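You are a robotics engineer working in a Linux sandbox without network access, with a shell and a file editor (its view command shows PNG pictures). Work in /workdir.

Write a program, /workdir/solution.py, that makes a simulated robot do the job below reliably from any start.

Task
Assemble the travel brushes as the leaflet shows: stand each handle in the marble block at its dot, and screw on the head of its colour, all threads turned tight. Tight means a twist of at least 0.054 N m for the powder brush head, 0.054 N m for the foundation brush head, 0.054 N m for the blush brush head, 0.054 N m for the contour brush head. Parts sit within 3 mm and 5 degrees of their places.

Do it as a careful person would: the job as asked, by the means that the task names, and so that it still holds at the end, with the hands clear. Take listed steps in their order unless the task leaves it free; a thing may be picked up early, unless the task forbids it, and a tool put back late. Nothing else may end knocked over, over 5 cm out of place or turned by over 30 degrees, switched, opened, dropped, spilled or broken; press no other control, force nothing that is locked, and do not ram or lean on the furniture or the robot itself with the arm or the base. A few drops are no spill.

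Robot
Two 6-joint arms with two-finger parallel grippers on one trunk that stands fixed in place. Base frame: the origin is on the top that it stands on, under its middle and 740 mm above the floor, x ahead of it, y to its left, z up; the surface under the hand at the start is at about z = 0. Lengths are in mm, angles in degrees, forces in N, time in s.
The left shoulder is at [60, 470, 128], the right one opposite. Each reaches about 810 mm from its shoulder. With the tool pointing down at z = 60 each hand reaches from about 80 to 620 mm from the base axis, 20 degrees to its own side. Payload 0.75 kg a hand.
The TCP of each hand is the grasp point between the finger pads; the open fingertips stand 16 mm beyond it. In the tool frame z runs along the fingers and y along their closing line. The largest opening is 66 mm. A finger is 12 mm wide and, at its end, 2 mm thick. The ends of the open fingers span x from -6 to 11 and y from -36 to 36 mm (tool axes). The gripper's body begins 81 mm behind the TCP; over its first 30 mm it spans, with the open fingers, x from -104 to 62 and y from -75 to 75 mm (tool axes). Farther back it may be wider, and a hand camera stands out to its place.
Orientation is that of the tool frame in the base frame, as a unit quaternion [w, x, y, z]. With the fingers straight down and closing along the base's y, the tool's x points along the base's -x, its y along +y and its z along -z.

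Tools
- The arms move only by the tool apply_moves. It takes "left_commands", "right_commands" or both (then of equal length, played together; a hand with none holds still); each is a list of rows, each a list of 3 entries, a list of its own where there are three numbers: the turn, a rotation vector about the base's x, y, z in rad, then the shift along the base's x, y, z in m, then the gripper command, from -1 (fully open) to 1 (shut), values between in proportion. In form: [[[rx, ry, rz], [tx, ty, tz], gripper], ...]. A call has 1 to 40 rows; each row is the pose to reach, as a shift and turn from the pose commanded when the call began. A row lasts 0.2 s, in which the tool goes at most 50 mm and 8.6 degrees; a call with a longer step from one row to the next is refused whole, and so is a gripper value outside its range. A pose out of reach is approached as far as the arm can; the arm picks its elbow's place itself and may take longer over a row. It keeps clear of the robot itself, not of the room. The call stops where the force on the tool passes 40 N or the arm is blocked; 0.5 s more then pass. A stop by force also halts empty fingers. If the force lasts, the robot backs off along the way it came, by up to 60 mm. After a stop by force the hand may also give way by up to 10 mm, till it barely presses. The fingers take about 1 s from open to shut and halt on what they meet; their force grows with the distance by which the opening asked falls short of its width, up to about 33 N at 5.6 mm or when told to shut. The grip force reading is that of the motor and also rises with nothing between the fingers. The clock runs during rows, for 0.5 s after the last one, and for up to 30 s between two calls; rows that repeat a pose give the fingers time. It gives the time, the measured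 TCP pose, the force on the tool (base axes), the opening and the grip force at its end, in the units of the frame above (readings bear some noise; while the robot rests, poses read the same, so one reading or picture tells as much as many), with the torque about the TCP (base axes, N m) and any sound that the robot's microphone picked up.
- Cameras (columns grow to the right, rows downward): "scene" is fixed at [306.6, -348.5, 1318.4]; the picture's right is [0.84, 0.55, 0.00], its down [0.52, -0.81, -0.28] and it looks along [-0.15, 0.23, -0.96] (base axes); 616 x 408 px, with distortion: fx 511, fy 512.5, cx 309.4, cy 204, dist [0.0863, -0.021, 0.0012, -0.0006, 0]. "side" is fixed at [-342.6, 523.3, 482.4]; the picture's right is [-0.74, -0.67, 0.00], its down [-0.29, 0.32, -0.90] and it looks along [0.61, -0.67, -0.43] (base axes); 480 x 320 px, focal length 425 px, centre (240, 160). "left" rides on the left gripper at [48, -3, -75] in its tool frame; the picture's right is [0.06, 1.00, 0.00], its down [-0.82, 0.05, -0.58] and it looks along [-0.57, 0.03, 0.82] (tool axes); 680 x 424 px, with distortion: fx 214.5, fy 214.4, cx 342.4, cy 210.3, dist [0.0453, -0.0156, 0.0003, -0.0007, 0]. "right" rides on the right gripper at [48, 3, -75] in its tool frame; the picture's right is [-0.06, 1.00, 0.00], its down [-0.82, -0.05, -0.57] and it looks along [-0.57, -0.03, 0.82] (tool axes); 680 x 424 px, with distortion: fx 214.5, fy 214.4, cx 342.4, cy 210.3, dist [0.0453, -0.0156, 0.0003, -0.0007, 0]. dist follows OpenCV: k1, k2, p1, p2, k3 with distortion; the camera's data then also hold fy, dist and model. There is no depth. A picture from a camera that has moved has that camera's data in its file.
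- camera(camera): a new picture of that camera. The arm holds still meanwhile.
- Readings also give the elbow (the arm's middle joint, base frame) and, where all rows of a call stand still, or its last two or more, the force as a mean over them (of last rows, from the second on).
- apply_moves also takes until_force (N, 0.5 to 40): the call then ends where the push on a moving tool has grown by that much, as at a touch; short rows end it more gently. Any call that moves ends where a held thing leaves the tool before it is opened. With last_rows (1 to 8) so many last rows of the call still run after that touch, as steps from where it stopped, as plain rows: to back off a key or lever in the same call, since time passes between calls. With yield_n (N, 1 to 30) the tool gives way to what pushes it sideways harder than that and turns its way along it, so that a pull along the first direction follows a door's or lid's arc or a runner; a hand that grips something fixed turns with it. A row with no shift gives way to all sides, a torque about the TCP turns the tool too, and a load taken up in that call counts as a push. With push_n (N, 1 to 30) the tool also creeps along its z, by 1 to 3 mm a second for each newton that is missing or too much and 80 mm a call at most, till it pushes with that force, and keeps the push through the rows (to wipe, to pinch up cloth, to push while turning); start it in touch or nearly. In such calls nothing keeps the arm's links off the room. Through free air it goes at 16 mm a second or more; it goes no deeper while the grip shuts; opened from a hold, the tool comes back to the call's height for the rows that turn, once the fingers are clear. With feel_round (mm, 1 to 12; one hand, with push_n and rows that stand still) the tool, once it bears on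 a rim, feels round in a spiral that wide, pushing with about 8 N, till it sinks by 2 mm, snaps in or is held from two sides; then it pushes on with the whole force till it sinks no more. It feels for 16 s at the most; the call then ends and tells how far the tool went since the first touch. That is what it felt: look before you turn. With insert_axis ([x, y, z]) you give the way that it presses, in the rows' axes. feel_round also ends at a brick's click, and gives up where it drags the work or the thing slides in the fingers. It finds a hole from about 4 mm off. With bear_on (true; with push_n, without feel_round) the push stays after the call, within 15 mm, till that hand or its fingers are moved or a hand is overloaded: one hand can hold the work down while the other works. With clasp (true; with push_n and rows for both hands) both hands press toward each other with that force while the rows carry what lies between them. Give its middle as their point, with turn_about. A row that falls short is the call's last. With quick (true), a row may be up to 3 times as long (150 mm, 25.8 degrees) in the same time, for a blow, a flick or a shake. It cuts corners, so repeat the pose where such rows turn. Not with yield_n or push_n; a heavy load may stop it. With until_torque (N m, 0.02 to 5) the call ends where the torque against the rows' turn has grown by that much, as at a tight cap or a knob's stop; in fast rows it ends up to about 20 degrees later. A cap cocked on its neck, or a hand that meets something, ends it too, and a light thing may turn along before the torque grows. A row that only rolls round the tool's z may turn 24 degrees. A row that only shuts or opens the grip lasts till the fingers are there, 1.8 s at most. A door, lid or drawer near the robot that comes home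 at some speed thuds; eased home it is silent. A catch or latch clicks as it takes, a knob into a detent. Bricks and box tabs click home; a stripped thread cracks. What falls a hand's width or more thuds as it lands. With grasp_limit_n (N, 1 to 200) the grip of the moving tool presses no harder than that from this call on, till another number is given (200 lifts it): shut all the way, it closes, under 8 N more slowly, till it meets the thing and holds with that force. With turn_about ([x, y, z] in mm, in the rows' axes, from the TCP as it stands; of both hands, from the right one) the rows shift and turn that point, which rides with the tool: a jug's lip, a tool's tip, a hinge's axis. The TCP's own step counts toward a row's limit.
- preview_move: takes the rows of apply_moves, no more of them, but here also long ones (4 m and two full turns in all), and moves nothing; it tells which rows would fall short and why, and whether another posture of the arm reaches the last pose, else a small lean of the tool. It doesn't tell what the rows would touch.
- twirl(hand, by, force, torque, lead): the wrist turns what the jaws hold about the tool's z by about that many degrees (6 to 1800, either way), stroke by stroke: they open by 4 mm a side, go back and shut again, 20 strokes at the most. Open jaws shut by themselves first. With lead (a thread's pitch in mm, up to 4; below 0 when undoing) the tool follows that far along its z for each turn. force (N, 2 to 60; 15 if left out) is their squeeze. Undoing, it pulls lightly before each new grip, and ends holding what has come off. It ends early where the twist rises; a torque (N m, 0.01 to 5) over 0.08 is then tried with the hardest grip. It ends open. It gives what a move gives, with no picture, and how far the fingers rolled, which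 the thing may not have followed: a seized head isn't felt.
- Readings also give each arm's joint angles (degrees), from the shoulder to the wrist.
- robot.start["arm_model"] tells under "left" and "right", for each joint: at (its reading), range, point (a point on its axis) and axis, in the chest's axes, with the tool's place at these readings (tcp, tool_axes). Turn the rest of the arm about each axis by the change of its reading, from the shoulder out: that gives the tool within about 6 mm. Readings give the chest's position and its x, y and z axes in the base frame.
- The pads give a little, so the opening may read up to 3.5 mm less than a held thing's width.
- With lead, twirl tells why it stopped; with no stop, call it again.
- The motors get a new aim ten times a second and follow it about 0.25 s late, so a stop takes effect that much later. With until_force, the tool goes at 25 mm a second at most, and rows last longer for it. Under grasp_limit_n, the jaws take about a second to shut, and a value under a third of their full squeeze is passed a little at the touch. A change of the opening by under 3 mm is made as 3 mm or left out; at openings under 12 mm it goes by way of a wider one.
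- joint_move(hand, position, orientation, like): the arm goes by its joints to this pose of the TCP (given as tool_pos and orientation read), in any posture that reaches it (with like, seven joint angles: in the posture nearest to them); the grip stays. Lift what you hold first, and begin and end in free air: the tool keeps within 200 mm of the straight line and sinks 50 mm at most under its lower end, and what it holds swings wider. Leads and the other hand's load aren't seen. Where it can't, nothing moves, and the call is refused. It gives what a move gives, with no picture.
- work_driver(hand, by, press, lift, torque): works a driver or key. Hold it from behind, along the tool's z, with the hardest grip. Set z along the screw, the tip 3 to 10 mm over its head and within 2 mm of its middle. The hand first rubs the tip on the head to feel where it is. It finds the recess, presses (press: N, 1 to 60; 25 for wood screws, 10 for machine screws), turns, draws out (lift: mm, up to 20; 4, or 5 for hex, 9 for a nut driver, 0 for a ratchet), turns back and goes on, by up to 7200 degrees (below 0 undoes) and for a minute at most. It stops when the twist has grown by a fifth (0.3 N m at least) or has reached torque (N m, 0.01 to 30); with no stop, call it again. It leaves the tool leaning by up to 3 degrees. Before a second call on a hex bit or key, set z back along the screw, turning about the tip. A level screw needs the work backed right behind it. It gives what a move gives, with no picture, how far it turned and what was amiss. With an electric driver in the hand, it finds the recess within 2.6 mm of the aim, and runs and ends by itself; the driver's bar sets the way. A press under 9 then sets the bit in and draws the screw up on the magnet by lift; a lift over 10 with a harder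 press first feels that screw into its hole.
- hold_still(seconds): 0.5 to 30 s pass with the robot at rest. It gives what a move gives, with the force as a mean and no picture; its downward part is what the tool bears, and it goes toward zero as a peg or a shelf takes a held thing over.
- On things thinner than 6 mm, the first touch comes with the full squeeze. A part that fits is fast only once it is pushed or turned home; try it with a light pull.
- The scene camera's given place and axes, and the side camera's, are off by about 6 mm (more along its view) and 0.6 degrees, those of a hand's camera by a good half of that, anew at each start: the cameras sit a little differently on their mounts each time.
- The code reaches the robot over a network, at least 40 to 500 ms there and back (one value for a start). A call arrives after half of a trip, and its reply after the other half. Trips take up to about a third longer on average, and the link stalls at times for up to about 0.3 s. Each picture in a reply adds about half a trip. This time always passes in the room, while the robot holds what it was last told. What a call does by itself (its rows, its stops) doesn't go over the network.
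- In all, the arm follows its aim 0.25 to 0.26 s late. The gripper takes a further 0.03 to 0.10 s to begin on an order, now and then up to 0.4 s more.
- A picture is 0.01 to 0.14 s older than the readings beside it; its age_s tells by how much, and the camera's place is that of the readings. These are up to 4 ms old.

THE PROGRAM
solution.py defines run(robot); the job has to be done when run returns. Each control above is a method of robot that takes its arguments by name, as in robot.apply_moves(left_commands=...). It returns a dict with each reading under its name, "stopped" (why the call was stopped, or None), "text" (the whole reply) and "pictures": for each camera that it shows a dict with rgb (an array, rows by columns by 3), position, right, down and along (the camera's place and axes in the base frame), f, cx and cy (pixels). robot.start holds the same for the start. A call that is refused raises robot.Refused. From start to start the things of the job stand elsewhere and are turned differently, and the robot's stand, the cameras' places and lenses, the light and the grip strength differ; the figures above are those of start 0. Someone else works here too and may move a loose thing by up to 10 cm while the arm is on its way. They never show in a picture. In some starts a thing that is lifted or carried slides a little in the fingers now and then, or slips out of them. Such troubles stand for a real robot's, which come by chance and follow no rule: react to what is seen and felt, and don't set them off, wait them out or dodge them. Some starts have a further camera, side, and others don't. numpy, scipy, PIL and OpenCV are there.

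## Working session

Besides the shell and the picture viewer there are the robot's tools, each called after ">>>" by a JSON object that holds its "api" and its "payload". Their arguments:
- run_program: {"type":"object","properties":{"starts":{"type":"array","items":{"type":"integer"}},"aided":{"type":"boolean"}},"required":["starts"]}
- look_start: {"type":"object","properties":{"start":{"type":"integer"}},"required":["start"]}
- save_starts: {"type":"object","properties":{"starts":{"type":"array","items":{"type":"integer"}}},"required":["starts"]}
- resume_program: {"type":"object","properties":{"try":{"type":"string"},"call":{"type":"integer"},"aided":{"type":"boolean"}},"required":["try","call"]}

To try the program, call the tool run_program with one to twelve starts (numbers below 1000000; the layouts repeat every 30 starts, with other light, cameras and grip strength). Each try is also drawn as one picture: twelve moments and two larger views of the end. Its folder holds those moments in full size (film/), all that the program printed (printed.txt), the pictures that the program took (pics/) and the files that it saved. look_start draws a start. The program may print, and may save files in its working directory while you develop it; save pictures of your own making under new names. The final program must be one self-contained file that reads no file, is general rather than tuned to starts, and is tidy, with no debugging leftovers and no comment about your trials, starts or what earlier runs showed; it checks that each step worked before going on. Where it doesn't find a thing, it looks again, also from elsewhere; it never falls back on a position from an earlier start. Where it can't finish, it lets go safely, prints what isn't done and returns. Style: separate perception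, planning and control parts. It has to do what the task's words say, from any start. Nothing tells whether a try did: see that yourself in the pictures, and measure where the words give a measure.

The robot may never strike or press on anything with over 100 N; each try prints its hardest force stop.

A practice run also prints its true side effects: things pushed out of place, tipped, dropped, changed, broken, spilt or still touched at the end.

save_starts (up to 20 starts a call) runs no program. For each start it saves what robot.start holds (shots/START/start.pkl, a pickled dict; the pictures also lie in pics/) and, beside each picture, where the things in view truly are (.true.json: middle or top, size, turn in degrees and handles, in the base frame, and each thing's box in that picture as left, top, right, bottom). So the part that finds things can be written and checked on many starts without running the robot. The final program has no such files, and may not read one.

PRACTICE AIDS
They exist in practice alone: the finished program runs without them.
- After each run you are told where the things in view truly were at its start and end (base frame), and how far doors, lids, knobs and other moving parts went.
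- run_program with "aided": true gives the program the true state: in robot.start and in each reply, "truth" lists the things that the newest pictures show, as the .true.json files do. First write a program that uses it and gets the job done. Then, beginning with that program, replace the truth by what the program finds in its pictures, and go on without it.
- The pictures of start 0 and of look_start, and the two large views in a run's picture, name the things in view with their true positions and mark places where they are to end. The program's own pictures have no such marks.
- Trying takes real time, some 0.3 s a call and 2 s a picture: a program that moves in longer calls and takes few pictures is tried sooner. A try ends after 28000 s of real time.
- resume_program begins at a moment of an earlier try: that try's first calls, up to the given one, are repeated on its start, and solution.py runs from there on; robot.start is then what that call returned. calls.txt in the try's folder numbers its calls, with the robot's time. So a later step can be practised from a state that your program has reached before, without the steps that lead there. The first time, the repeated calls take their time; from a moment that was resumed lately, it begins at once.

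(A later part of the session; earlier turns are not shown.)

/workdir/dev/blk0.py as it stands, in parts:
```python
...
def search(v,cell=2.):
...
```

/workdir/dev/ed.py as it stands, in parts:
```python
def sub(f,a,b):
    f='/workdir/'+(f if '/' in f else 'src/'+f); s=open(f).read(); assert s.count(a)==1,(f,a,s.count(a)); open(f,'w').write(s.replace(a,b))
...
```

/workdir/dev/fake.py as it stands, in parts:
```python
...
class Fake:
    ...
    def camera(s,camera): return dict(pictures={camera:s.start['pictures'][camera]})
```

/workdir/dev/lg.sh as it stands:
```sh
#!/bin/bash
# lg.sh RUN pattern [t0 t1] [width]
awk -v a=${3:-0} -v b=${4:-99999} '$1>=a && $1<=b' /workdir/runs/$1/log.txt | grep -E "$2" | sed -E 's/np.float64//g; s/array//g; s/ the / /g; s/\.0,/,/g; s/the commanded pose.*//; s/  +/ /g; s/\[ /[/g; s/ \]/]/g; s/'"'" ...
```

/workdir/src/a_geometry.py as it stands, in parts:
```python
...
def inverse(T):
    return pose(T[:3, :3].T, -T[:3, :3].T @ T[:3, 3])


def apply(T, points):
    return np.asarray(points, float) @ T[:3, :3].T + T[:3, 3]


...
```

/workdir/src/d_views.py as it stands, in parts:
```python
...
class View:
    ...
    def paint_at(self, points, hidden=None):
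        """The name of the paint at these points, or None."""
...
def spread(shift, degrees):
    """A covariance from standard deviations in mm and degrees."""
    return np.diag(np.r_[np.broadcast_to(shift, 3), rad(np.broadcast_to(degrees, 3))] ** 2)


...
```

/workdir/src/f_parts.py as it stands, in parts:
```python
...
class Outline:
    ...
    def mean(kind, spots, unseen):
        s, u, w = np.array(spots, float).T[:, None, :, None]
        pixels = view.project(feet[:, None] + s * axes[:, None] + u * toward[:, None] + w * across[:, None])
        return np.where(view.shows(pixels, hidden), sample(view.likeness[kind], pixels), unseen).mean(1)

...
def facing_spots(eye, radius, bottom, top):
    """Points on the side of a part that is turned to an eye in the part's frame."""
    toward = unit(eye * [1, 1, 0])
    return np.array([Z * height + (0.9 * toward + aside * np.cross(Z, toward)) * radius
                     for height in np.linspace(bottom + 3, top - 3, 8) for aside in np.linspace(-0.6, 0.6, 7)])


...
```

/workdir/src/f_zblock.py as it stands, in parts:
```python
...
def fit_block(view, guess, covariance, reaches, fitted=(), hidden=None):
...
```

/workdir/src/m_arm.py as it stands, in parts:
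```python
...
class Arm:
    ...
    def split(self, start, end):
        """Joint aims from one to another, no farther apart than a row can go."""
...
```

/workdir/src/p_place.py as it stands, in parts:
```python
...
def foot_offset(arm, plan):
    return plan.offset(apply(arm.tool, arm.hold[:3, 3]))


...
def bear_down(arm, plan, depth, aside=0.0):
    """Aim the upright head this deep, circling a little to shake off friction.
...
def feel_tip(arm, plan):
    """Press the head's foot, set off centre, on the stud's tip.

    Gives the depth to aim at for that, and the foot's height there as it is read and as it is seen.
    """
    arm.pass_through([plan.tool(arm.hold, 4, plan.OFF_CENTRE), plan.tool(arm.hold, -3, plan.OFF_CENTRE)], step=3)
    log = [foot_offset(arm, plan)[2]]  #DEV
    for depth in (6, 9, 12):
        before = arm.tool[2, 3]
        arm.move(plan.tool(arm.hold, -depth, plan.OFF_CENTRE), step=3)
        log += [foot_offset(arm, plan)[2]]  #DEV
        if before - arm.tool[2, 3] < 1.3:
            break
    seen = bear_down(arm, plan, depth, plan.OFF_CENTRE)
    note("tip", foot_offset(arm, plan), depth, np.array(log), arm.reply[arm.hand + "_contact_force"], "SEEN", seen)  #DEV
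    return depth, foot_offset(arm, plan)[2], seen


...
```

```bash
cd /workdir && cat src/n_look.py src/h_tracking.py
```

```text
# ======================================================================================
# Control: looking
# ======================================================================================


def see_part(arm, part, slack, view=None):
    """Bring a part's pose up to date. It may have shifted by `slack` against this hand's reckoning."""
    view = view or arm.look()
    doubt = part.doubt + spread(slack, slack / 8)
    sighting = follow_part(view, part, doubt, hidden_by(view, arm.table.parts, part))
    if sighting.edges < 0.3:
        raise Trouble(f"{part} is not where it was")
    part.pose, part.doubt = sighting.pose, sighting.covariance
    return sighting


def recognise(arm, part):
    """As see_part, for the first look of a hand that has come to take a part from the table."""
    view = arm.look()
    sighting = see_part(arm, part, 6.5, view)
    paint = paint_seen(view, part, part.pose)
    note("recognise", part, paint, sighting.colours, sighting.edges)  #DEV
    unclear = paint is None and sighting.colours < 0.2
    if sighting.edges < (0.7 if unclear else 0.45) or paint not in (part.colour, None):
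        raise Trouble(f"{part} is not where it was")


def see_held(arm, view):
    """Bring the hold on a part up to date. It counts as unchanged unless a slide fits clearly better."""
    part = arm.held
    if not arm.grips(part):
        raise Trouble(f"{part} has left the fingers")
    part.pose = view.tool @ arm.hold
    to_part = adjoint(inverse(arm.hold))
    still, slid = (follow_part(view, part, part.doubt + to_part @ slack @ to_part.T)
                   for slack in (spread(0.05, 0.05), spread([2.0, 0.05, 3.0], [0.1, 2.5, 0.1])))
    sighting = slid if slid.edges > still.edges + 0.12 else still
    if sighting.edges < 0.6:
        swung = search_held(view, part, arm.hold)
        pads = apply(view.tool, SIDE_GRIP_POINT)
        slide = np.linalg.norm(apply(swung.pose @ inverse(part.pose), pads) - pads)
        note("SWUNG" if swung.edges > sighting.edges + 0.12 + 0.015 * slide else "unswung", sighting.edges, swung.edges, slide)  #DEV
        sighting = swung if swung.edges > sighting.edges + 0.12 + 0.015 * slide else sighting
    arm.hold, part.doubt = inverse(view.tool) @ sighting.pose, sighting.covariance
    part.pose = arm.tool @ arm.hold
    note("hold", "SLID" * (sighting is slid), arm.hold[:3, 3], arm.hold[:3, 2] * 57.3, sighting.edges)  #DEV


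def see_block(arm, view, slack):
    """Bring the block's pose up to date."""
    table = arm.table
    fit = follow_block(view, table.block, slack, table.parts)
    if fit is None:
        raise Trouble("the block is not where it was")
    shift = max(np.linalg.norm(apply(fit.pose, socket) - apply(table.block, socket)) for socket in SOCKETS.values())
    table.set_block(fit.pose)
    if shift > 12 + 2 * slack:
        raise Trouble("the block has been moved")


class Scout:
    """Looks around for the things of the job."""

    BEARING_VIEWS = ((-85, 25, 310), (-90, 5, 240), (-150, 10, 210), (-75, 35, 190), (-10, 10, 210), (-45, 0, 180),
                     (-120, 25, 260), (-50, 20, 270), (-100, 15, 190), (-20, 20, 300))
    SEARCH_VIEWS = ((90, 22, 260), (170, 18, 260), (20, 22, 250), (-90, 20, 260))

    def __init__(self, robot, arms, table):
        self.robot, self.arms, self.table = robot, arms, table

    def overview(self):
        for arm in self.arms:
            arm.park()
        return View(self.robot.camera(camera="scene")["pictures"]["scene"])

    def get_bearings(self):
        """Find the leaflet and the block, and learn from the block where the hands truly are."""
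        table = self.table
        table.leaflet = find_leaflet([View(self.robot.start["pictures"]["scene"])])
        for arm in self.arms:
            arm.take_aim()
            arm.park()
            view = arm.picture()
            fit = fit_fingers(view, arm.kinematics.forward(view.joints), arm.opening)
            note("fingers", fit.share, (inverse(fit.pose) @ view.camera)[:3, 3])  #DEV
            arm.model.set_seat(fit, view.camera)
        scene = self.overview()
        table.leaflet = find_leaflet([scene]) if table.leaflet is None else table.leaflet
        calibration = Calibration({arm.hand: arm.model for arm in self.arms})
        views = []
        for arm in self.arms:
            views += [(arm, view) for view in self.study_block(arm, calibration)]
            calibration.refit()
            table.set_block(calibration.block)
            arm.park()
        for arm, view in views:
            view.camera = arm.model.tool(view.joints) @ arm.model.mount()
        table.leaflet = find_leaflet([scene] + [view for _, view in views])

    def study_block(self, arm, calibration):
        table, side, views, whites = self.table, SIDE[arm.hand], [], []
        for yaw, pitch, distance in self.BEARING_VIEWS:
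            middle = np.array([250.0, 30.0, BLOCK_TOP]) if table.block is None else table.block[:3, 3]
            postures = (arm.planner.vantage(middle + Y * side * back, rad(yaw * side), rad(pitch), distance)
                        for back in (0, 30, 60, 100))
            q = next((q for q in postures if q is not None), None)
            if q is None:
                continue
            arm.travel(q)
            view = arm.look()
            fit = search_block(view)
            note("block", fit and (fit.matched, round(fit.share, 2), fit.pose[:3, 3], np.degrees(heading(fit.pose[:3, 0])).round(1)), level=2)  #DEV
            if fit:
                calibration.add(arm.hand, view, fit)
                table.set_block(flat_pose(*fit.pose[:2, 3], BLOCK_TOP, heading(fit.pose[:3, 0])))
                views.append(view)
                whites.append(marble_colour(view, fit.pose))
            if len(views) == 6:
                break
        if len(views) < 2:
            raise Trouble(f"the {arm.hand} hand does not find the block")
        arm.white = np.median(whites, axis=0)
        return views

    def tour(self, stops):
        """Views of these places, each from the arm on its side, at the given yaw, pitch and distance."""
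        for place, (yaw, pitch, distance) in stops:
            near = sorted(self.arms, key=lambda arm: np.linalg.norm(place - arm.kinematics.shoulder))
            for arm in sorted(near, key=lambda arm: arm.held is not None):
                q = arm.planner.vantage(place, rad(yaw), rad(pitch), distance)
                if q is not None:
                    arm.other.park()
                    arm.travel(q)
                    yield arm, arm.look()
                    break

    def find_block(self):
        table = self.table
        fitted = [part for part in table.parts if part.in_place]
        places = [table.block[:3, 3] + shift for shift in (0, Y * 90, -Y * 90)]
        yaws = np.degrees(heading(table.block[:3, 0])) + np.array([90, 45, 135, 0, 180, -90])
        for arm, view in self.tour((place, (yaw, 15, 320)) for place in places for yaw in yaws):
            held = hidden_by(view, [arm.held] if arm.held else [])
            fit = search_block(view, fitted, held)
            note("find block", fit and (fit.matched, fit.share, fit.pose[:3, 3]))  #DEV
            if fit:
                return table.set_block(fit.pose)
        raise Trouble("the block is not to be found")

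    def find(self, part):
        """Look for a part: where it last was, on the side where it is packed, then all over the table."""
        side = SIDE[part.packed_side]
        likely = [np.array([250.0, 250.0 * side, 10.0])]
        if part.last_pose is not None:
            likely.insert(0, np.r_[apply(part.last_pose, Z * part.length / 2)[:2], 10.0])
        elsewhere = [np.array([x, y * side, 10.0]) for x, y in
                     ((250, 20), (250, -230), (120, 150), (120, -150), (370, 380), (370, -380), (390, 0))]
        stops = [(place, view) for place in likely for view in self.SEARCH_VIEWS[:3]]
        stops += [(place, view) for view in self.SEARCH_VIEWS for place in elsewhere]
        for _, view in self.tour(stops):
            self.scan(view, type(part))
            if part.pose is not None:
                return
        raise Trouble(f"{part} is not to be found")

    def find_spot(self, arm, taker=None):
        """A bare spot and a yaw for what the arm holds. Where the scene camera shows none, the hands look too."""
        stops = ((X * x, (yaw, 12, 380)) for x in (170, 300) for yaw in (90, -90))
        views = []
        for _, view in chain([(None, self.overview())], self.tour(stops)):
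            views.append(view)
            plan = plan_put_down(arm, *bare_spots(views), taker)
            if plan is not None:
                return plan
        raise Trouble(f"there is no free spot for {arm.held}")

    def scan(self, view, kind):
        for part in self.table.parts:
            if isinstance(part, kind) and part.pose is None:
                sighting = search_part(view, part, self.table.may_hold, hidden_by(view, self.table.parts))
                if sighting:
                    part.pose, part.doubt = sighting.pose, resting_doubt(part, sighting.pose, 3.0)
                    note("found", part, part.middle, part.pose[:3, 2], sighting.colours, sighting.edges)  #DEV

    def rises(self, parts, arm=None):
        """How far these parts stand above their places, as this hand sees it, or else as seen from the block's sides.

        Parts that are not seen at their places are left out.
        """
        table, rises = self.table, {}
        yaw = np.degrees(heading(table.block[:3, 0]))
        stops = [(table.block[:3, 3] + Z * 30, (yaw + turn, pitch, 230))
                 for pitch in (35, 20) for turn in (90, -90, 55, -125, 125, -55)]
        for viewer, view in islice(chain([(arm, arm.look())] if arm else [], self.tour(stops)), 4):
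            with suppress(Trouble):
                see_block(viewer, view, 7.0)
                for part in parts:
                    sighting = sight_in_place(view, part, table.parts)
                    if sighting is not None:
                        rises[part] = min(rise_of(sighting, part), rises.get(part, np.inf))
            if all(rises.get(part, np.inf) < HEIGHT_TOLERANCE for part in parts):
                break
        return rises
# ======================================================================================
# Perception: following things from picture to picture
# ======================================================================================

SIZE_DOUBT = 0.02           # how far, as a share, the distance told by a part's apparent size may be off
HEIGHT_TOLERANCE = 2.8      # how far a part may stand above its place


def part_hulls(part):
    return [apply(part.pose, body) for body in part.bodies]


def hidden_by(view, parts, behind=None):
    """The pixels covered by those of these parts that are nearer than `behind`."""
    def distance(part):
        return np.linalg.norm(part.middle - view.camera[:3, 3])

    parts = [part for part in parts if part.pose is not None and part is not behind]
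    nearer = [part for part in parts if behind is None or distance(part) < distance(behind)]
    return view.outline_mask([hull for part in nearer for hull in part_hulls(part)], 4)


def follow_part(view, part, doubt, hidden=None):
    """Look for a part near its pose. Gives the sighting, with pose and covariance weighed against the doubt."""
    prior = part.pose
    ray = part.middle - view.camera[:3, 3]
    scale = view.focal[0] / np.linalg.norm(ray)
    local_ray = np.r_[prior[:3, :3].T @ ray, 0, 0, 0]
    widened = doubt + SIZE_DOUBT ** 2 * np.outer(local_ray, local_ray) + spread(0.1, 0.1)
    plane = prior[:3, :3].T @ turn_onto(Z, unit(ray))[:, :2]
    flat = plane.T @ widened[:3, :3] @ plane
    steps = np.stack(np.meshgrid(*[np.linspace(-3, 3, 21)] * 2), -1).reshape(-1, 2)
    offsets = steps @ (widened[:3, :3] @ plane @ np.linalg.inv(np.linalg.cholesky(flat)).T).T
    feet = apply(prior, offsets)
    scores = resemblance(view, part, feet, np.tile(prior[:3, 2], (len(feet), 1)), hidden)
    scores *= np.exp(-0.04 * (steps ** 2).sum(1))
    weights = np.maximum(scores - 0.8 * scores.max(), 1e-12)
    reach = min(3.0, 2 * np.sqrt(np.trace(flat)))
    reaches = tuple(max(2.0, scale * reach * share) for share in (1.0, 0.5, 0.25, 0.0))

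    def best_from(places):
        return max((Sighting(view, part, pose(prior[:3, :3], place), widened, reaches, hidden, prior)
                    for place in places), key=lambda candidate: candidate.edges * (0.3 + candidate.colours))

    sighting = best_from([prior[:3, 3], weights @ feet / weights.sum()])
    if sighting.edges < 0.7 and reach >= 3.0:
        sighting = best_from([sighting.pose[:3, 3], *feet.reshape(21, 21, 3)[4:17:3, 4:17:3].reshape(-1, 3)])
    gain = doubt @ np.linalg.inv(widened)
    change = untwist(inverse(prior) @ sighting.pose)
    sighting.pose = prior @ twist(gain @ change)
    sighting.covariance = doubt - gain @ (widened - sighting.covariance) @ gain.T
    note("follow", part, f"{sighting.colours:.2f}/{sighting.edges:.2f}", "raw", change * [1, 1, 1, 57.3, 57.3, 57.3], "at", sighting.pose[:3, 3], "sd", np.sqrt(np.diag(sighting.covariance))[:3])  #DEV
    return sighting


def follow_block(view, block, slack, parts):
    """Look for the block near its pose, or else anywhere."""
    fitted = [part for part in parts if part.in_place]
    hidden = hidden_by(view, [part for part in parts if not part.in_place])
    level = flat_pose(*block[:3, 3], heading(block[:3, 0]))
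    reach = view.focal[0] * slack / np.linalg.norm(block[:3, 3] - view.camera[:3, 3])
    wide, narrow = [r for r in (24, 16, 10, 6) if r < 2.5 * reach] + [4, 3, 2, 2], [5, 3, 2, 2]
    starts = [(level, wide)] + [(level @ pose(None, Y * slack * share), narrow) for share in (0, 0.5, -0.5)]
    fits = [fit_block(view, start, spread(slack, [1.0, 1.0, 2.0]), reaches, fitted, hidden) for start, reaches in starts]
    fit = max(filter(None, fits), key=lambda fit: fit.matched, default=None)
    note("block", fit and (fit.matched, round(fit.share, 2), untwist(inverse(block) @ fit.pose) * [1, 1, 1, 57.3, 57.3, 57.3], fit.pose[:3, 3]), [f and f.matched for f in fits])  #DEV
    return fit or search_block(view, fitted, hidden)


def search_held(view, part, hold):
    """Find a part between the pads, however far it has swung and slid in their plane."""
    def sight(guess, reaches):
        to_part = adjoint(inverse(guess) @ view.tool)
        return Sighting(view, part, guess, to_part @ spread([5.0, 0.3, 5.0], [0.3, 4.0, 0.3]) @ to_part.T, reaches)

    sightings = []
    for swing in rad(np.arange(-60, 97, 6)):
        poses = np.array([view.tool @ pose(rot(Y * swing), (x, 0, z + 8)) @ shifted(hold, -8 * Z)
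                          for x in range(-14, 15, 2) for z in range(-14, 15, 2)])
        scores = resemblance(view, part, poses[:, :3, 3], poses[:, :3, 2])
        weights = np.maximum(scores - 0.85 * scores.max(), 1e-12)
        sightings.append(sight(pose(poses[0, :3, :3], weights @ poses[:, :3, 3] / weights.sum()), (12, 8, 5, 3, 2)))
    sightings.sort(key=lambda sighting: -sighting.merit)
    return max((sight(sighting.pose, (8, 5, 3, 2, 2)) for sighting in sightings[:4]),
               key=lambda sighting: sighting.edges * (0.3 + sighting.colours))


def sight_in_place(view, part, parts):
    """A part that is at its place, or straight above it; or None."""
    hidden, doubt = hidden_by(view, parts, part), spread([0.6, 0.6, 2.5], [0.5, 0.5, 3.0 if part.square else 0.01])
    sightings = [Sighting(view, part, part.pose @ pose(None, Z * rise), doubt, reaches, hidden)
                 for rise in range(0, 25 if part.square else 5, 4) for reaches in ((5, 3, 2, 2), (2, 2))]
    best = max(sightings, key=lambda sighting: sighting.edges - 0.004 * abs(rise_of(sighting, part)))
    note("in place?", part, rise_of(best, part), best.edges, paint_seen(view, part, best.pose, hidden), [(round(float(rise_of(s, part)), 1), round(s.edges, 2)) for s in sightings[::2]])  #DEV
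    return best if best.edges > 0.55 and paint_seen(view, part, best.pose, hidden) in (part.colour, None) else None


def rise_of(sighting, part):
    return apply(inverse(part.pose), sighting.pose[:3, 3])[2]
```

```bash
cd /workdir && python3 - <<'E'
import re,glob,numpy as np
np.set_printoptions(precision=2,suppress=True,linewidth=200)
R=[]
for f in sorted(glob.glob('runs/03[146]_*/log.txt')):
    tip=None;first=False;hand=None;n=0
    for l in open(f):
        if ' placing ' in l and 'head' in l: first=True; hand=l.split()[2]; n=0
        m=re.search(r' tip \[([^\]]*)\] (\d+)',l)
        if m: tip=[float(x) for x in m[1].split()]; n+=1
        if ' enter stud ' in l and first:
            v=[[float(x) for x in a.replace(',',' ').split()] for a in re.findall(r'\[([^\]]*)\]',l)]
            R.append([hand=='left',n,tip[0],v[0][0],v[1][0],v[2][0],v[3][0],float(l.split()[-1])]); first=False
R=np.array(R); print(len(R)); 
print('n feels',np.bincount(R[:,1].astype(int)))
print('mean',R.mean(0),'sd',R.std(0))
print(np.corrcoef(R[:,2],R[:,4])[0,1],np.polyfit(R[:,2],R[:,4],1))
print(np.corrcoef(R[:,2],R[:,5])[0,1],np.polyfit(R[:,2],R[:,5],1))
print(R[R[:,7]<2.5]); print(np.percentile(np.abs(R[:,2]),[50,75,90,97]),np.percentile(np.abs(R[:,4]),[50,75,90,97]))
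E
for r in 036_start81 036_start83; do dev/lg.sh $r 'found black|TROUBLE|pick up' 0 420 200; done; sed -n '/^def search_part/,/^def /p' src/f_parts.py; grep -n "def resting_doubt" -A12 src/*.py
```

```text
126
n feels [ 0 38 87  1]
mean [ 0.23  1.71  0.44 -0.05  0.34  0.63 -0.05  3.63] sd [0.42 0.47 1.24 0.41 1.19 1.58 0.82 0.78]
0.8139969974674441 [ 0.78 -0.  ]
0.7515376926546757 [0.95 0.21]
[[ 0.    2.    0.52  0.21  0.3   1.95  0.87  0.98]
 [ 0.    2.    1.02  0.53  2.49  2.6   0.97  0.69]
 [ 1.    1.   -0.83  0.32 -0.98 -1.71 -1.01  1.27]
 [ 0.    2.    0.85 -0.12  0.5   0.84  1.    1.13]
 [ 0.    1.    1.15 -0.33 -0.41  0.71  1.32  1.32]
 [ 0.    2.    2.03 -0.26  2.87  3.07  2.06  0.5 ]
 [ 0.    2.   -0.21  0.41 -0.07  0.49  1.    0.9 ]]
[0.88 1.58 2.22 2.52] [0.93 1.4  2.04 2.54]
71 pick up left teal handle (0, ([0., 0.]))
156 pick up left pink handle (0, ([0., 0.]))
241 pick up left purple handle (0, ([0., 0.]))
325 TROUBLE no arm can take black handle where it is [fit, fetch, pick_up]
344 pick up left black handle (0, ([0., 0.]))
64 pick up left teal handle (0, ([0., 0.]))
137 pick up left pink handle (0, ([0., 0.]))
213 pick up left purple handle (0, ([0., 0.]))
316 TROUBLE no arm can take black handle where it is [fit, fetch, pick_up]
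333 pick up left black handle (0, ([0., 0.]))
415 pick up right teal head 60.0
def search_part(view, part, allowed, hidden):
    """The best sighting of a part anywhere in the picture, or None. The way that it is packed counts as likelier."""
    usual, other = (search_resting(view, part, standing, allowed, hidden)
                    for standing in (part.packed_standing, not part.packed_standing))
    if other is None or other.merit < 0.4:
        return usual
    return usual if usual is not None and usual.edges + 0.05 > other.edges else other
src/f_parts.py:130:def resting_doubt(part, T, shift):
src/f_parts.py-131-    """How far a part that rests on something may be from this pose."""
src/f_parts.py-132-    if T[2, 2] > 0.7:
src/f_parts.py-133-        return spread([shift, shift, 3.0], [0.5, 0.5, 25.0 if part.square else 0.01])
src/f_parts.py-134-    return spread([4.0, shift, shift], [6.0, 1.5 if part.square else 5.0, 0.5 if part.square else 0.01])
src/f_parts.py-135-
src/f_parts.py-136-
src/f_parts.py-137-class Sighting:
src/f_parts.py-138-    """A part's pose fitted to a picture, and how well the picture agrees with it."""
src/f_parts.py-139-
src/f_parts.py-140-    def __init__(self, view, part, guess, covariance, reaches, hidden=None, prior=None):
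src/f_parts.py-141-        fit = fit_edges(view, part_edges(part), guess, covariance, reaches, hidden, prior)
src/f_parts.py-142-        self.pose, self.covariance = fit.pose, fit.covariance
```

```bash
cd /workdir && for r in 036_start81 036_start83; do grep -n "found" runs/$r/log.txt | head -12; done; sed -n 60,197p src/f_parts.py
```

```text
51:71  found the teal handle [222.27 281.48  21.11] [ 1.   -0.05  0.  ] 0.94 0.91
52:71  found the pink handle [217.41 194.05  17.68] [ 1.   -0.03 -0.03] 1.0 0.84
53:71  found the purple handle [220.09 237.99  19.83] [ 1.   -0.04 -0.01] 1.0 0.87
54:71  found the black handle [215.02 155.23  -2.95] [ 1.   -0.05  0.  ] 0.65 0.73
256:344  found the black handle [221.73 147.66  19.63] [ 1.   -0.03 -0.01] 0.68 0.97
328:439  found the teal head [ 220.28 -237.21   29.04] [-0. -0.  1.] 0.85 0.88
329:439  found the pink head [ 288.98 -318.73   31.73] [-0.    0.01  1.  ] 0.87 0.89
330:439  found the purple head [ 218.39 -317.92   26.86] [-0.  0.  1.] 0.64 0.86
331:439  found the black head [ 291.48 -236.73   26.03] [-0. -0.  1.] 0.9 0.94
51:64  found the teal handle [233.79 275.23  19.2 ] [ 1.   -0.04  0.01] 0.69 0.99
52:64  found the pink handle [230.25 185.58  18.14] [ 1.   -0.04 -0.02] 0.73 0.92
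53:64  found the purple handle [231.97 230.62  18.51] [ 1.   -0.03 -0.01] 0.83 0.91
253:316  found the black handle [242.32 132.87   1.52] [ 1.   -0.02  0.03] 0.54 0.71
263:333  found the black handle [235.32 137.26  20.2 ] [ 1.   -0.02 -0.02] 0.61 0.97
332:415  found the teal head [ 217.53 -280.08   28.49] [-0. -0.  1.] 0.68 0.87
333:415  found the black head [ 287.87 -274.27   26.05] [-0. -0.  1.] 0.77 0.9
416:587  found the pink head [ 292.37 -356.57   30.64] [-0.   -0.01  1.  ] 0.8 0.87
417:587  found the purple head [ 221.32 -361.39   23.65] [0. 0. 1.] 0.81 0.95


def handle_edges(handle, eye):
    body, collar, stud = Outline(BODY, eye, 2.0), Outline(COLLAR, eye, 1.5), Outline(STUD, eye, 1.5)
    edges = Edges()
    stack_edges(edges, body, collar, HANDLE_BODY, PAINT_EDGE[handle.colour], ANY_CHANGE, [stud])
    stud.add_to(edges, stud.points[:, 2] > COLLAR_TOP + 0.5, ANY_CHANGE)
    add_near_rim(edges, eye, COLLAR_RADIUS, COLLAR_TOP)
    mirroring = np.abs(unit(edges.points - eye)[:, 2]) > 0.8
    edges.channel[mirroring] = ANY_CHANGE
    return edges.only(edges.points[:, 2] >= handle.paint[0])


def head_edges(head, eye):
    band, ferrule, bristles = Outline(BAND, eye, 1.5), Outline(FERRULE, eye, 1.5), Outline(head.bodies[2], eye, 9.0)
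    edges = Edges()
    stack_edges(edges, band, ferrule, BAND_TOP, PAINT_EDGE[head.colour], ANY_CHANGE, [bristles])
    add_near_rim(edges, eye, FERRULE_RADIUS, FERRULE_TOP)
    return edges


def part_edges(part):
    return lambda eye: (handle_edges if isinstance(part, Handle) else head_edges)(part, eye)


def resemblance(view, part, feet, axes, hidden=None):
    """For each of many poses, from 0 to 1, how much the colours there are those of the part."""
    toward = view.camera[:3, 3] - (feet + axes * part.paint[1] / 2)
    toward = unit(toward - axes * (toward * axes).sum(1)[:, None])
    across = np.cross(axes, toward)
    r = part.radius

    def mean(kind, spots, unseen):
        s, u, w = np.array(spots, float).T[:, None, :, None]
        pixels = view.project(feet[:, None] + s * axes[:, None] + u * toward[:, None] + w * across[:, None])
        return np.where(view.shows(pixels, hidden), sample(view.likeness[kind], pixels), unseen).mean(1)

    def surface(span, count, inset):
        return [(s, r * 0.95, w) for s in np.linspace(span[0] + inset, span[1] - inset, count)
                for w in (-r / 2.5, 0, r / 2.5)]

    count = 8 if isinstance(part, Handle) else 2
    flanks = [(s, r / 2, w) for s in np.linspace(part.paint[0] + 3, part.paint[1] - 3, count) for w in (-r - 7, r + 7)]
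    beyond = [(-9, r, w) for w in (-4, 0, 4)]
    paint = mean(part.colour, surface(part.paint, count, 3.5), 0.3)
    metal = np.minimum(1.5 * mean("copper", surface(part.metal, 2, 3.0), 0.2), 1)
    alone = (1 - mean(part.colour, flanks, 0.2)) * (1 if part.in_place else 1 - mean(part.colour, beyond, 0.2))
    if isinstance(part, Handle):
        return paint * alone * (0.3 + 0.7 * metal) * (1 - mean(part.colour, surface((72, 84), 2, 2.0), 0.2))
    bristles = mean("dark", [(s, 4, w) for s in (34, 39) for w in (-3, 3)], 0.4)
    return paint * alone * (0.15 + 0.85 * metal) * (0.3 + 0.7 * bristles)


def facing_spots(eye, radius, bottom, top):
    """Points on the side of a part that is turned to an eye in the part's frame."""
    toward = unit(eye * [1, 1, 0])
    return np.array([Z * height + (0.9 * toward + aside * np.cross(Z, toward)) * radius
                     for height in np.linspace(bottom + 3, top - 3, 8) for aside in np.linspace(-0.6, 0.6, 7)])


def paint_seen(view, part, T, hidden=None):
    """The name of the paint on a part in this pose, or None."""
    return view.paint_at(apply(T, facing_spots(apply(inverse(T), view.camera[:3, 3]), part.radius, *part.paint)), hidden)


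def part_pose(foot, axis):
    """Upright, or lying with x upward."""
    return pose(np.eye(3) if axis[2] > 0.7 else np.c_[Z, np.cross(axis, Z), axis], foot)


def resting_doubt(part, T, shift):
    """How far a part that rests on something may be from this pose."""
    if T[2, 2] > 0.7:
        return spread([shift, shift, 3.0], [0.5, 0.5, 25.0 if part.square else 0.01])
    return spread([4.0, shift, shift], [6.0, 1.5 if part.square else 5.0, 0.5 if part.square else 0.01])


class Sighting:
    """A part's pose fitted to a picture, and how well the picture agrees with it."""

    def __init__(self, view, part, guess, covariance, reaches, hidden=None, prior=None):
        fit = fit_edges(view, part_edges(part), guess, covariance, reaches, hidden, prior)
        self.pose, self.covariance = fit.pose, fit.covariance
        self.colours = resemblance(view, part, fit.pose[None, :3, 3], fit.pose[None, :3, 2], hidden)[0]
        self.edges = fit.matched / max(fit.in_sight, 25)
        self.merit = self.colours * self.edges


def search_resting(view, part, standing, allowed, hidden):
    """The best sighting of a part that stands, or else lies, at an allowed place in the picture; or None."""
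    likely = (view.likeness[part.colour] > 0.5) & (view.hidden == 0) & (hidden == 0)
    inner = cv2.distanceTransform(likely.astype(np.uint8), cv2.DIST_L2, 3)
    ridge = (inner > 0) & (inner < 30) & (inner >= 0.85 * cv2.dilate(inner, np.ones((5, 5))))
    pixels = np.argwhere(ridge)[:, ::-1]
    if len(pixels) == 0:
        return None
    middle = part.paint[1] / 2
    feet, axes = [], []
    for height in part.standing_heights if standing else part.lying_heights:
        spots = view.on_level(pixels, height + (middle if standing else part.radius * 0.8))
        rays = spots - view.camera[:3, 3]
        near = (np.linalg.norm(rays, axis=1) < 420) & (unit(rays)[:, 2] < -0.45)
        spots = spots[near & allowed(spots * [1, 1, 0] + Z * height)]
        spots = spots[np.unique(np.round(spots / (1.5 if standing else 3.0)), axis=0, return_index=True)[1]]
        spots = spots[::len(spots) // 1200 + 1]
        toward = unit((view.camera[:3, 3] - spots) * [1, 1, 0])
        for axis in [Z] if standing else ring(1.0, 72):
            offset = toward * part.radius if standing else Z * part.radius * 0.8
            feet.append(spots - offset - axis * middle)
            axes.append(np.tile(axis, (len(spots), 1)))
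    feet, axes = np.vstack(feet), np.vstack(axes)
    if len(feet) == 0:
        return None
    scores = resemblance(view, part, feet, axes, hidden)
    sightings = []
    for _ in range(10):
        best = scores.argmax()
        if scores[best] < 0.25:
            break
        guess = part_pose(feet[best], axes[best])
        for turn in rad([0, 30, -30]) if standing and part.square else [0.0]:
            start = guess @ pose(rot(Z * turn))
            sightings.append(Sighting(view, part, start, resting_doubt(part, guess, 4.0), (6, 4, 3, 2, 2), hidden))
        if sightings[-1].merit > 0.75:
            break
        scores[(np.linalg.norm((feet - feet[best])[:, :2], axis=1) < 8) & (axes @ axes[best] > np.cos(rad(8)))] = 0
    sightings = [sighting for sighting in sightings if sighting.edges > 0.58 and sighting.colours > 0.3
                 and paint_seen(view, part, sighting.pose, hidden) == part.colour]
    return max(sightings, key=lambda sighting: sighting.merit * sighting.edges, default=None)


def search_part(view, part, allowed, hidden):
    """The best sighting of a part anywhere in the picture, or None. The way that it is packed counts as likelier."""
    usual, other = (search_resting(view, part, standing, allowed, hidden)
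                    for standing in (part.packed_standing, not part.packed_standing))
    if other is None or other.merit < 0.4:
        return usual
    return usual if usual is not None and usual.edges + 0.05 > other.edges else other
```

```bash
cd /workdir && python3 - <<'E'
import sys; sys.path.insert(0,'dev')
from ed import *
sub('f_parts.py','''sighting.colours > 0.3
                 and paint_seen''','''sighting.colours > 0.3
                 and apply(sighting.pose, Z * part.length / 2)[2] > part.radius - 4
                 and paint_seen''')
sub('f_parts.py','''    return view.paint_at(apply(T, facing_spots(apply(inverse(T), view.camera[:3, 3]), part.radius, *part.paint)), hidden)
''','''    eye = apply(inverse(T), view.camera[:3, 3])
    return view.paint_at(apply(T, facing_spots(eye, part.radius, *part.paint)), hidden)
''')
sub('p_place.py','''    seen = bear_down(arm, plan, depth, plan.OFF_CENTRE)
''','''    seen = bear_down(arm, plan, depth, plan.OFF_CENTRE)
    plan.lead -= 0.6 * foot_offset(arm, plan)[0]
''')
sub('h_tracking.py','''    fits = [fit_block(view, start, spread(slack, [1.0, 1.0, 2.0]), reaches, fitted, hidden) for start, reaches in starts]
''','''    doubt = spread(slack, [1.0, 1.0, 2.0])
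    fits = [fit_block(view, start, doubt, reaches, fitted, hidden) for start, reaches in starts]
''')
E
cat src/a_geometry.py src/c_parts.py src/d_views.py
```

```text
"""Assemble the travel brushes: stand each handle in its socket, then screw its head on.

Lengths are in mm. Angles are in radians unless a name says degrees. Poses are 4 x 4 matrices.
"""
from contextlib import suppress
from functools import cached_property
from itertools import chain, islice, product

import cv2
import numpy as np
from scipy.optimize import least_squares, lsq_linear
from scipy.spatial.distance import cdist
from scipy.spatial.transform import Rotation


class Trouble(Exception):
    """A step did not work out."""


class Stopped(Trouble):
    """The robot ended a move early."""


# ======================================================================================
# Geometry
# ======================================================================================

X, Y, Z = np.eye(3)
DOWN = np.diag([-1.0, 1.0, -1.0])
rad = np.radians


def unit(v):
    v = np.asarray(v, float)
    return v / np.maximum(np.linalg.norm(v, axis=-1, keepdims=True), 1e-9)


def wrap(angle, period=2 * np.pi):
    return (angle + period / 2) % period - period / 2


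def rot(vector):
    return cv2.Rodrigues(np.array(vector, float))[0]


def rotvec(matrix):
    return Rotation.from_matrix(matrix[:3, :3]).as_rotvec()


def nearest_rotation(matrix):
    u, _, vt = np.linalg.svd(matrix)
    return u @ vt


def pose(rotation=None, position=(0, 0, 0)):
    T = np.eye(4)
    if rotation is not None:
        T[:3, :3] = rotation
    T[:3, 3] = position
    return T


def flat_pose(x, y, z, yaw):
    return pose(rot(Z * yaw), (x, y, z))


def inverse(T):
    return pose(T[:3, :3].T, -T[:3, :3].T @ T[:3, 3])


def apply(T, points):
    return np.asarray(points, float) @ T[:3, :3].T + T[:3, 3]


def shifted(T, shift):
    return pose(T[:3, :3], T[:3, 3] + shift)


def twist(six):
    """The pose with this shift (first three) and rotation vector (last three)."""
    return pose(rot(six[3:]), six[:3])


def untwist(T):
    return np.r_[T[:3, 3], rotvec(T)]


def heading(vector):
    return np.arctan2(vector[1], vector[0])


def turn_onto(a, b):
    """The least rotation that takes direction a to direction b."""
    axis = np.cross(a, b)
    return rot(unit(axis) * np.arctan2(np.linalg.norm(axis), np.dot(a, b)))


def downward(yaw, pitch=0.0):
    """A tool that points down, then leans its fingers toward the side that has no camera."""
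    return rot(Z * yaw) @ rot(-Y * pitch) @ DOWN


def ring(radius, count, z=0.0):
    a = np.arange(count) * 2 * np.pi / count
    return np.c_[radius * np.cos(a), radius * np.sin(a), np.full(count, z)]
# ======================================================================================
# The things of the job, and the hand
# ======================================================================================

COLOURS = ("pink", "teal", "black", "purple")           # in the order of the block's dots
LEAFLET_ORDER = ("teal", "pink", "purple", "black")
ABSORBS = {"pink": Y, "teal": X, "black": np.ones(3) / 3, "purple": Y}
GREY = np.ones(3) / 3

# The block's frame lies in the middle of its top face, x along the sockets.
BLOCK_HALF = (118.0, 30.0)
BLOCK_TOP = 36.0
SOCKET_HALF = 8.75
SOCKETS = {colour: X * (k - 1.5) * 62.0 for k, colour in enumerate(COLOURS)}
SOCKET_DEPTH = 27.7
DOT_OFFSET = -19.0 * Y
DOT_RADIUS = 6.5

# The leaflet's frame lies in the middle of its lower edge, x toward its back.
LEAFLET_HALF = 210.0
LEAFLET_RISE = np.array([153.0, 0.0, 265.0])

# A part's frame lies in the middle of its foot, z along its axis.
HANDLE_HALF = 8.0
HANDLE_BODY = 70.0
COLLAR_RADIUS = 7.75
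COLLAR_TOP = 78.0
HANDLE_LENGTH = 85.0
STUD_LEAD_IN = 3.2          # how far a head sinks onto the stud before the thread begins
THREAD_TURN = 6 * np.pi
HEAD_RADIUS = 10.35
BAND_TOP = 12.7
FERRULE_RADIUS = 10.8
FERRULE_TOP = 27.4
HEAD_LENGTH = {"pink": 57.0, "teal": 52.0, "black": 50.0, "purple": 45.0}

# A finger's outline in the tool frame, with y counted from its pad.
FINGER_OUTLINE = np.array([[14.9, 17.1, -18.0], [8.6, 0.1, 16.7], [-1.5, -0.2, 15.8], [-19.3, 4.8, -32.0]])
FINGER_HULLS = (
    np.array([[8.6, 0, 16.7], [-1.5, 0, 15.8], [20, 31, -46], [17, 5, -42], [-30, 7, -60], [-30, 31, -60]]),
    np.array([[17, 5, -41], [23, 9, -43], [23, 70, -43], [28, 9, -56], [-30, 7, -60], [-30, 70, -60],
              [-20, 7, -85], [-20, 70, -85]]))
FULL_OPENING = 66.0
FINGERTIP = 16.0


def box_corners(low, high):
    return np.array([[x, y, z] for x in (low[0], high[0]) for y in (low[1], high[1]) for z in (low[2], high[2])],
                    float)


def finger_points(points, opening, side):
    return (points + Y * opening / 2) * [1, side, 1]


def rounded_square(half, radius, z):
    corners = ring(radius, 16, z) @ rot(Z * np.pi / 16)
    return corners + np.sign(corners) * [half - radius, half - radius, 0]


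def cylinder(radius, bottom, top):
    return np.vstack([ring(radius, 32, bottom), ring(radius, 32, top)])


BODY = np.vstack([rounded_square(5.3, 1.0, 0.0), rounded_square(7.85, 2.8, 3.4),
                  rounded_square(7.85, 2.8, 67.9), rounded_square(6.7, 1.5, HANDLE_BODY)])
COLLAR = cylinder(COLLAR_RADIUS, HANDLE_BODY, COLLAR_TOP)
STUD = np.vstack([cylinder(3.65, COLLAR_TOP, HANDLE_LENGTH - 1.4), ring(2.3, 32, HANDLE_LENGTH)])
BAND = np.vstack([ring(9.85, 32, 0.0), ring(HEAD_RADIUS, 32, BAND_TOP)])
FERRULE = np.vstack([ring(HEAD_RADIUS, 32, BAND_TOP), ring(FERRULE_RADIUS, 32, FERRULE_TOP)])
BRISTLES = {colour: np.vstack([ring(9.5, 16, FERRULE_TOP), ring(13.0, 16, length - 12), ring(8.0, 16, length)])
            for colour, length in HEAD_LENGTH.items()}


class Part:
    """A handle or a head, and what is known of it."""

    def __init__(self, colour):
        self.colour = colour
        self.pose = None
        self.doubt = None
        self.last_pose = None
        self.in_place = False
        self.done = False
        self.missed_grips = 0

    def __str__(self):
        return f"the {self.colour} {type(self).__name__.lower()}"

    @property
    def standing(self):
        return self.pose[2, 2] > 0.7

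    @property
    def seat(self):
        """Where its foot is to end, in the block's frame."""
        return SOCKETS[self.colour] + Z * self.seat_height

    @property
    def middle(self):
        return apply(self.pose, Z * self.length / 2)

    def forget(self):
        if self.pose is not None:
            self.last_pose, self.pose = self.pose, None


class Handle(Part):
    radius, foot_width = HANDLE_HALF, 16.0
    length = HANDLE_LENGTH
    seat_height = -SOCKET_DEPTH
    metal = (HANDLE_BODY, COLLAR_TOP)
    lying_heights, standing_heights = (19.0, 10.0, BLOCK_TOP + 8), (2.0,)
    top_grip, passing_grip, side_grip, top_lean = 61.0, 61.0, 24.0, rad(20)
    square, packed_standing, packed_side = True, False, "left"

    @property
    def paint(self):
        """From where to where along the handle its paint can be seen."""
        return SOCKET_DEPTH if self.in_place else 0.0, HANDLE_BODY

    @property
    def bodies(self):
        return [np.maximum(BODY, (-np.inf, -np.inf, self.paint[0])), COLLAR, STUD]


class Head(Part):
    radius, foot_width = HEAD_RADIUS, 19.5
    seat_height = COLLAR_TOP - SOCKET_DEPTH
    paint, metal = (0.0, BAND_TOP), (BAND_TOP, FERRULE_TOP)
    lying_heights, standing_heights = (13.0, BLOCK_TOP + 11), (3.0, BLOCK_TOP + 1)
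    top_grip, passing_grip, side_grip, top_lean = 21.0, 33.0, 4.0, 0.0
    square, packed_standing, packed_side = False, True, "right"
    turned = 0.0

    @property
    def length(self):
        return HEAD_LENGTH[self.colour]

    @property
    def bodies(self):
        return [BAND, FERRULE, BRISTLES[self.colour]]
# ======================================================================================
# Perception: pictures, and fitting a shape's edges to them
# ======================================================================================

LINEAR_LIGHT = ((np.arange(256) / 255.0) ** 2.2).astype(np.float32)


def given_camera_pose(picture):
    axes = np.array([picture["right"], picture["down"], picture["along"]], float).T
    return pose(nearest_rotation(axes), picture["position"])


def sample(image, pixels):
    flat = np.asarray(pixels, np.float32).reshape(-1, 2)
    grid = np.pad(flat, ((0, 512 - len(flat) % 512), (0, 0))).reshape(-1, 512, 2)
    values = cv2.remap(image, grid, None, cv2.INTER_LINEAR, borderMode=cv2.BORDER_REPLICATE)
    return values.reshape((-1,) + image.shape[2:])[:len(flat)].reshape(pixels.shape[:-1] + image.shape[2:])


def ramp(value, zero, one):
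    return np.clip((value - zero) / (one - zero), 0, 1)


class View:
    """One picture with its lens, its camera's pose, and a mask of what is hidden in it."""

    def __init__(self, picture):
        self.light = LINEAR_LIGHT[np.asarray(picture["rgb"], np.uint8)]
        self.focal = np.array([picture["f"], picture.get("fy", picture["f"])], float)
        self.centre = np.array([picture["cx"], picture["cy"]], float)
        self.lens = np.array(picture.get("dist", np.zeros(5)), float)
        self.camera = given_camera_pose(picture)
        self.hidden = np.zeros(self.light.shape[:2], np.uint8)
        self.white = np.ones(3)
        self.joints = None
        self.tool = None

    @cached_property
    def tones(self):
        """For each pixel, how much redder and bluer than white it is, and how much darker than its surroundings."""
        level = np.log(cv2.GaussianBlur(self.light, (0, 0), 0.6) / np.float32(self.white) + 0.004) / 2.2
        bright = level.max(-1)
        shade = bright - cv2.blur(cv2.dilate(cv2.medianBlur(bright, 5), np.ones((61, 61))), (41, 41))
        return np.dstack([level[..., 0] - level[..., 1], level[..., 2] - level[..., 1], shade])

    @cached_property
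    def likeness(self):
        """Maps from 0 to 1 of how much each pixel looks like each paint, like copper, and like bristles."""
        red, blue, shade = np.moveaxis(self.tones, -1, 0)
        bluish = blue - 0.6 * red
        black = ramp(shade, -0.8, -1.15) * ramp(np.abs(red - 0.08), 0.22, 0.13) * ramp(np.abs(blue + 0.11), 0.28, 0.18)
        return {"pink": ramp(red, 0.13, 0.26) * ramp(blue, -0.08, 0.04) * ramp(bluish, 0.04, -0.03),
                "purple": ramp(red, 0.04, 0.17) * ramp(blue, 0.08, 0.22) * ramp(bluish, -0.05, 0.05),
                "teal": ramp(red, -0.07, -0.2) * ramp(blue - red, 0.0, 0.12),
                "black": cv2.morphologyEx(black, cv2.MORPH_CLOSE, np.ones((9, 9))),
                "copper": ramp(red, 0.1, 0.22) * ramp(blue, -0.03, -0.12) * ramp(shade, -1.3, -0.9),
                "dark": ramp(shade, -0.35, -0.7)}

    def paint_at(self, points, hidden=None):
        """The name of the paint at these points, or None."""
        pixels = self.project(points)
        shown = self.shows(pixels, hidden)
        if shown.mean() < 0.7:
            return None
        red, blue, shade = np.median(sample(self.tones, pixels)[shown], axis=0)
        if red < -0.08:
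            return "teal"
        if blue > 0.09 and blue - 0.6 * red > -0.02:
            return "purple"
        if red > 0.26 and blue > -0.1:
            return "pink"
        return "black" if shade < -0.7 and blue > (-0.25 if shade > -1.15 else -0.36) else None

    def project(self, points):
        local = apply(inverse(self.camera), points)
        depth = np.maximum(local[..., 2], 1.0)
        x, y = local[..., 0] / depth, local[..., 1] / depth
        r2 = np.minimum(x * x + y * y, 4.0)
        k1, k2, p1, p2, k3 = self.lens
        gain = 1 + r2 * (k1 + r2 * (k2 + r2 * k3))
        u = x * gain + 2 * p1 * x * y + p2 * (r2 + 2 * x * x)
        v = y * gain + 2 * p2 * x * y + p1 * (r2 + 2 * y * y)
        return np.clip(np.stack([u, v], -1) * self.focal + self.centre, -5000, 5000)

    def on_level(self, pixels, z):
        """Where the rays through these pixels meet the level z."""
        matrix = np.array([[self.focal[0], 0, self.centre[0]], [0, self.focal[1], self.centre[1]], [0, 0, 1]])
        flat = cv2.undistortPoints(np.asarray(pixels, float).reshape(-1, 1, 2), matrix, self.lens)[:, 0]
        rays = np.c_[flat, np.ones(len(flat))] @ self.camera[:3, :3].T
        return self.camera[:3, 3] + rays * ((z - self.camera[2, 3]) / np.minimum(rays[:, 2], -1e-3))[:, None]

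    def outline_mask(self, hulls, margin=3):
        """The pixels that these convex bodies cover."""
        mask = np.zeros_like(self.hidden)
        for points in hulls:
            points = points[apply(inverse(self.camera), points)[:, 2] > 3]
            if len(points) >= 3:
                cv2.fillConvexPoly(mask, cv2.convexHull(np.round(self.project(points)).astype(np.int32)), 1)
        return cv2.dilate(mask, np.ones((2 * margin + 1, 2 * margin + 1), np.uint8))

    def shows(self, pixels, hidden=None):
        hidden = self.hidden if hidden is None else hidden | self.hidden
        height, width = hidden.shape
        u, v = np.moveaxis(np.round(pixels).astype(int), -1, 0)
        inside = (u > 2) & (u < width - 3) & (v > 2) & (v < height - 3)
        return inside & (hidden[np.clip(v, 0, height - 1), np.clip(u, 0, width - 1)] == 0)

    def plan_view(self, xs, ys, z):
        """The picture laid out on a level grid, and where it is valid."""
        points = np.stack([*np.meshgrid(xs, ys), np.full((len(ys), len(xs)), float(z))], -1)
        pixels = self.project(points)
        valid = self.shows(pixels) & (apply(inverse(self.camera), points)[..., 2] > 10)
        return sample(cv2.GaussianBlur(self.light, (0, 0), 0.6), pixels), valid


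class Edges:
    """Points on a shape's edges. Along `outward` the light in `channel` rises; with no channel, it changes."""

    def __init__(self):
        self.points, self.along, self.outward, self.channel = (np.zeros((0, 3)) for _ in range(4))

    def add(self, points, along, outward, channel):
        points = np.atleast_2d(points)
        for name, value in (("points", points), ("along", along), ("outward", outward), ("channel", channel)):
            setattr(self, name, np.vstack([getattr(self, name), np.broadcast_to(value, points.shape)]))

    def line(self, a, b, count, outward, channel, inset=0.12):
        t = np.linspace(inset, 1 - inset, count)[:, None]
        self.add(a * (1 - t) + b * t, unit(b - a), outward, channel)

    def only(self, chosen):
        edges = Edges()
        edges.add(self.points[chosen], self.along[chosen], self.outward[chosen], self.channel[chosen])
        return edges


def locate_edges(view, T, edges, reach, hidden=None):
    """Search across each expected edge. Gives the pixels, the normals, and which are in sight and found."""
    pixels = view.project(apply(T, edges.points))
    along = unit(view.project(apply(T, edges.points + 0.2 * edges.along)) - pixels)
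    normals = np.c_[-along[:, 1], along[:, 0]]
    outward = view.project(apply(T, edges.points + 0.2 * edges.outward)) - pixels
    normals *= np.where((outward * normals).sum(1) < 0, -1, 1)[:, None]
    steps = np.arange(-reach - 2.5, reach + 2.6, 0.5)
    across = pixels[:, None] + normals[:, None] * steps[None, :, None]
    profile = sum(sample(view.light, across + along[:, None] * k) for k in (-1, 0, 1)) / 3
    profile = cv2.GaussianBlur(profile, (0, 1), 1.2, sigmaY=1e-3)
    gradient = np.gradient(profile, axis=1) * 2
    signed = edges.channel.any(1)[:, None]
    slope = np.where(signed, np.einsum("nsc,nc->ns", gradient, edges.channel), np.abs(gradient).mean(-1))
    contrast = slope / (np.einsum("nsc,nc->ns", profile, np.where(signed, np.abs(edges.channel), GREY)) + 0.02)
    peak = np.zeros(slope.shape, bool)
    peak[:, 4:-4] = (slope[:, 4:-4] >= slope[:, 3:-5]) & (slope[:, 4:-4] >= slope[:, 5:-3])
    merit = np.where(peak, np.minimum(contrast, 0.5) * np.exp(-0.5 * (steps / reach) ** 2), -1)
    rows, best = np.arange(len(pixels)), np.clip(merit.argmax(1), 1, len(steps) - 2)
    a, b, c = (slope[rows, best + k] for k in (-1, 0, 1))
    offset = steps[best] + 0.5 * np.clip(0.5 * (a - c) / np.minimum(a - 2 * b + c, -1e-9), -1, 1)
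    found_at = pixels + normals * offset[:, None]
    in_sight = view.shows(pixels, hidden) & (apply(inverse(view.camera) @ T, edges.points)[:, 2] > 10)
    found = in_sight & peak[rows, best] & (contrast[rows, best] > 0.035) & view.shows(found_at, hidden)
    return found_at, normals, in_sight, found


class Fit:
    """A shape's fitted pose. The covariance is that of a twist in the shape's own frame."""

    def __init__(self, T, covariance, in_sight, matched):
        self.pose, self.covariance = T, covariance
        self.in_sight, self.matched = in_sight, matched
        self.share = matched / max(in_sight, 1)


def spread(shift, degrees):
    """A covariance from standard deviations in mm and degrees."""
    return np.diag(np.r_[np.broadcast_to(shift, 3), rad(np.broadcast_to(degrees, 3))] ** 2)


def fit_edges(view, edges_for, T, covariance, reaches, hidden=None, prior=None):
    """Move a shape from pose T until its edges lie on those of the picture.

    `edges_for` gives the shape's edges for an eye in the shape's frame. The covariance tells how far
    the shape may be from the prior pose, which is T unless given.
    """
    prior = T if prior is None else prior
    information = np.linalg.inv(covariance)
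    nudges = [twist(step) for step in np.diag([0.1, 0.1, 0.1, 0.001, 0.001, 0.001])]
    for reach in reaches:
        edges = edges_for(apply(inverse(T), view.camera[:3, 3]))
        target, normals, in_sight, found = locate_edges(view, T, edges, reach, hidden)

        def misses(candidate):
            return ((view.project(apply(candidate, edges.points)) - target) * normals).sum(1)

        for scale in (reach / 2, reach / 4, max(reach / 6, 0.3)):
            miss = misses(T)
            J = np.array([misses(T @ nudge) - miss for nudge in nudges]).T / [0.1, 0.1, 0.1, 0.001, 0.001, 0.001]
            weights = found / (1 + (miss / scale) ** 2) / max(scale, 0.6) ** 2
            normal_matrix = J.T @ (J * weights[:, None]) + information
            pull = J.T @ (weights * miss) + information @ untwist(inverse(prior) @ T)
            T = T @ twist(-np.linalg.solve(normal_matrix, pull))
    matched = found & (np.abs(misses(T)) < 0.7)
    return Fit(T, np.linalg.inv(normal_matrix), int(in_sight.sum()), int(matched.sum()))


def finger_hulls(tool, opening):
    return [apply(tool, finger_points(hull, opening, side)) for hull in FINGER_HULLS for side in (-1, 1)]


def fit_fingers(view, tool, opening):
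    """The tool's pose as its camera sees it, from the outline of the fingers."""
    edges = Edges()
    for side in (-1, 1):
        a, b, c, d = finger_points(FINGER_OUTLINE, opening, side)
        edges.line(a, b, 16, X, GREY, 0.07)
        edges.line(b, c, 6, -side * Y, GREY, 0.25)
        edges.line(c, d, 16, -side * Y, GREY, 0.07)
    doubt = spread(3.0, 0.4)
    fits = [fit_edges(view, lambda eye: edges, tool, doubt, reaches)
            for reaches in ((24, 12, 6, 3, 2), (10, 5, 3, 2))]
    return max(fits, key=lambda fit: fit.matched)
```

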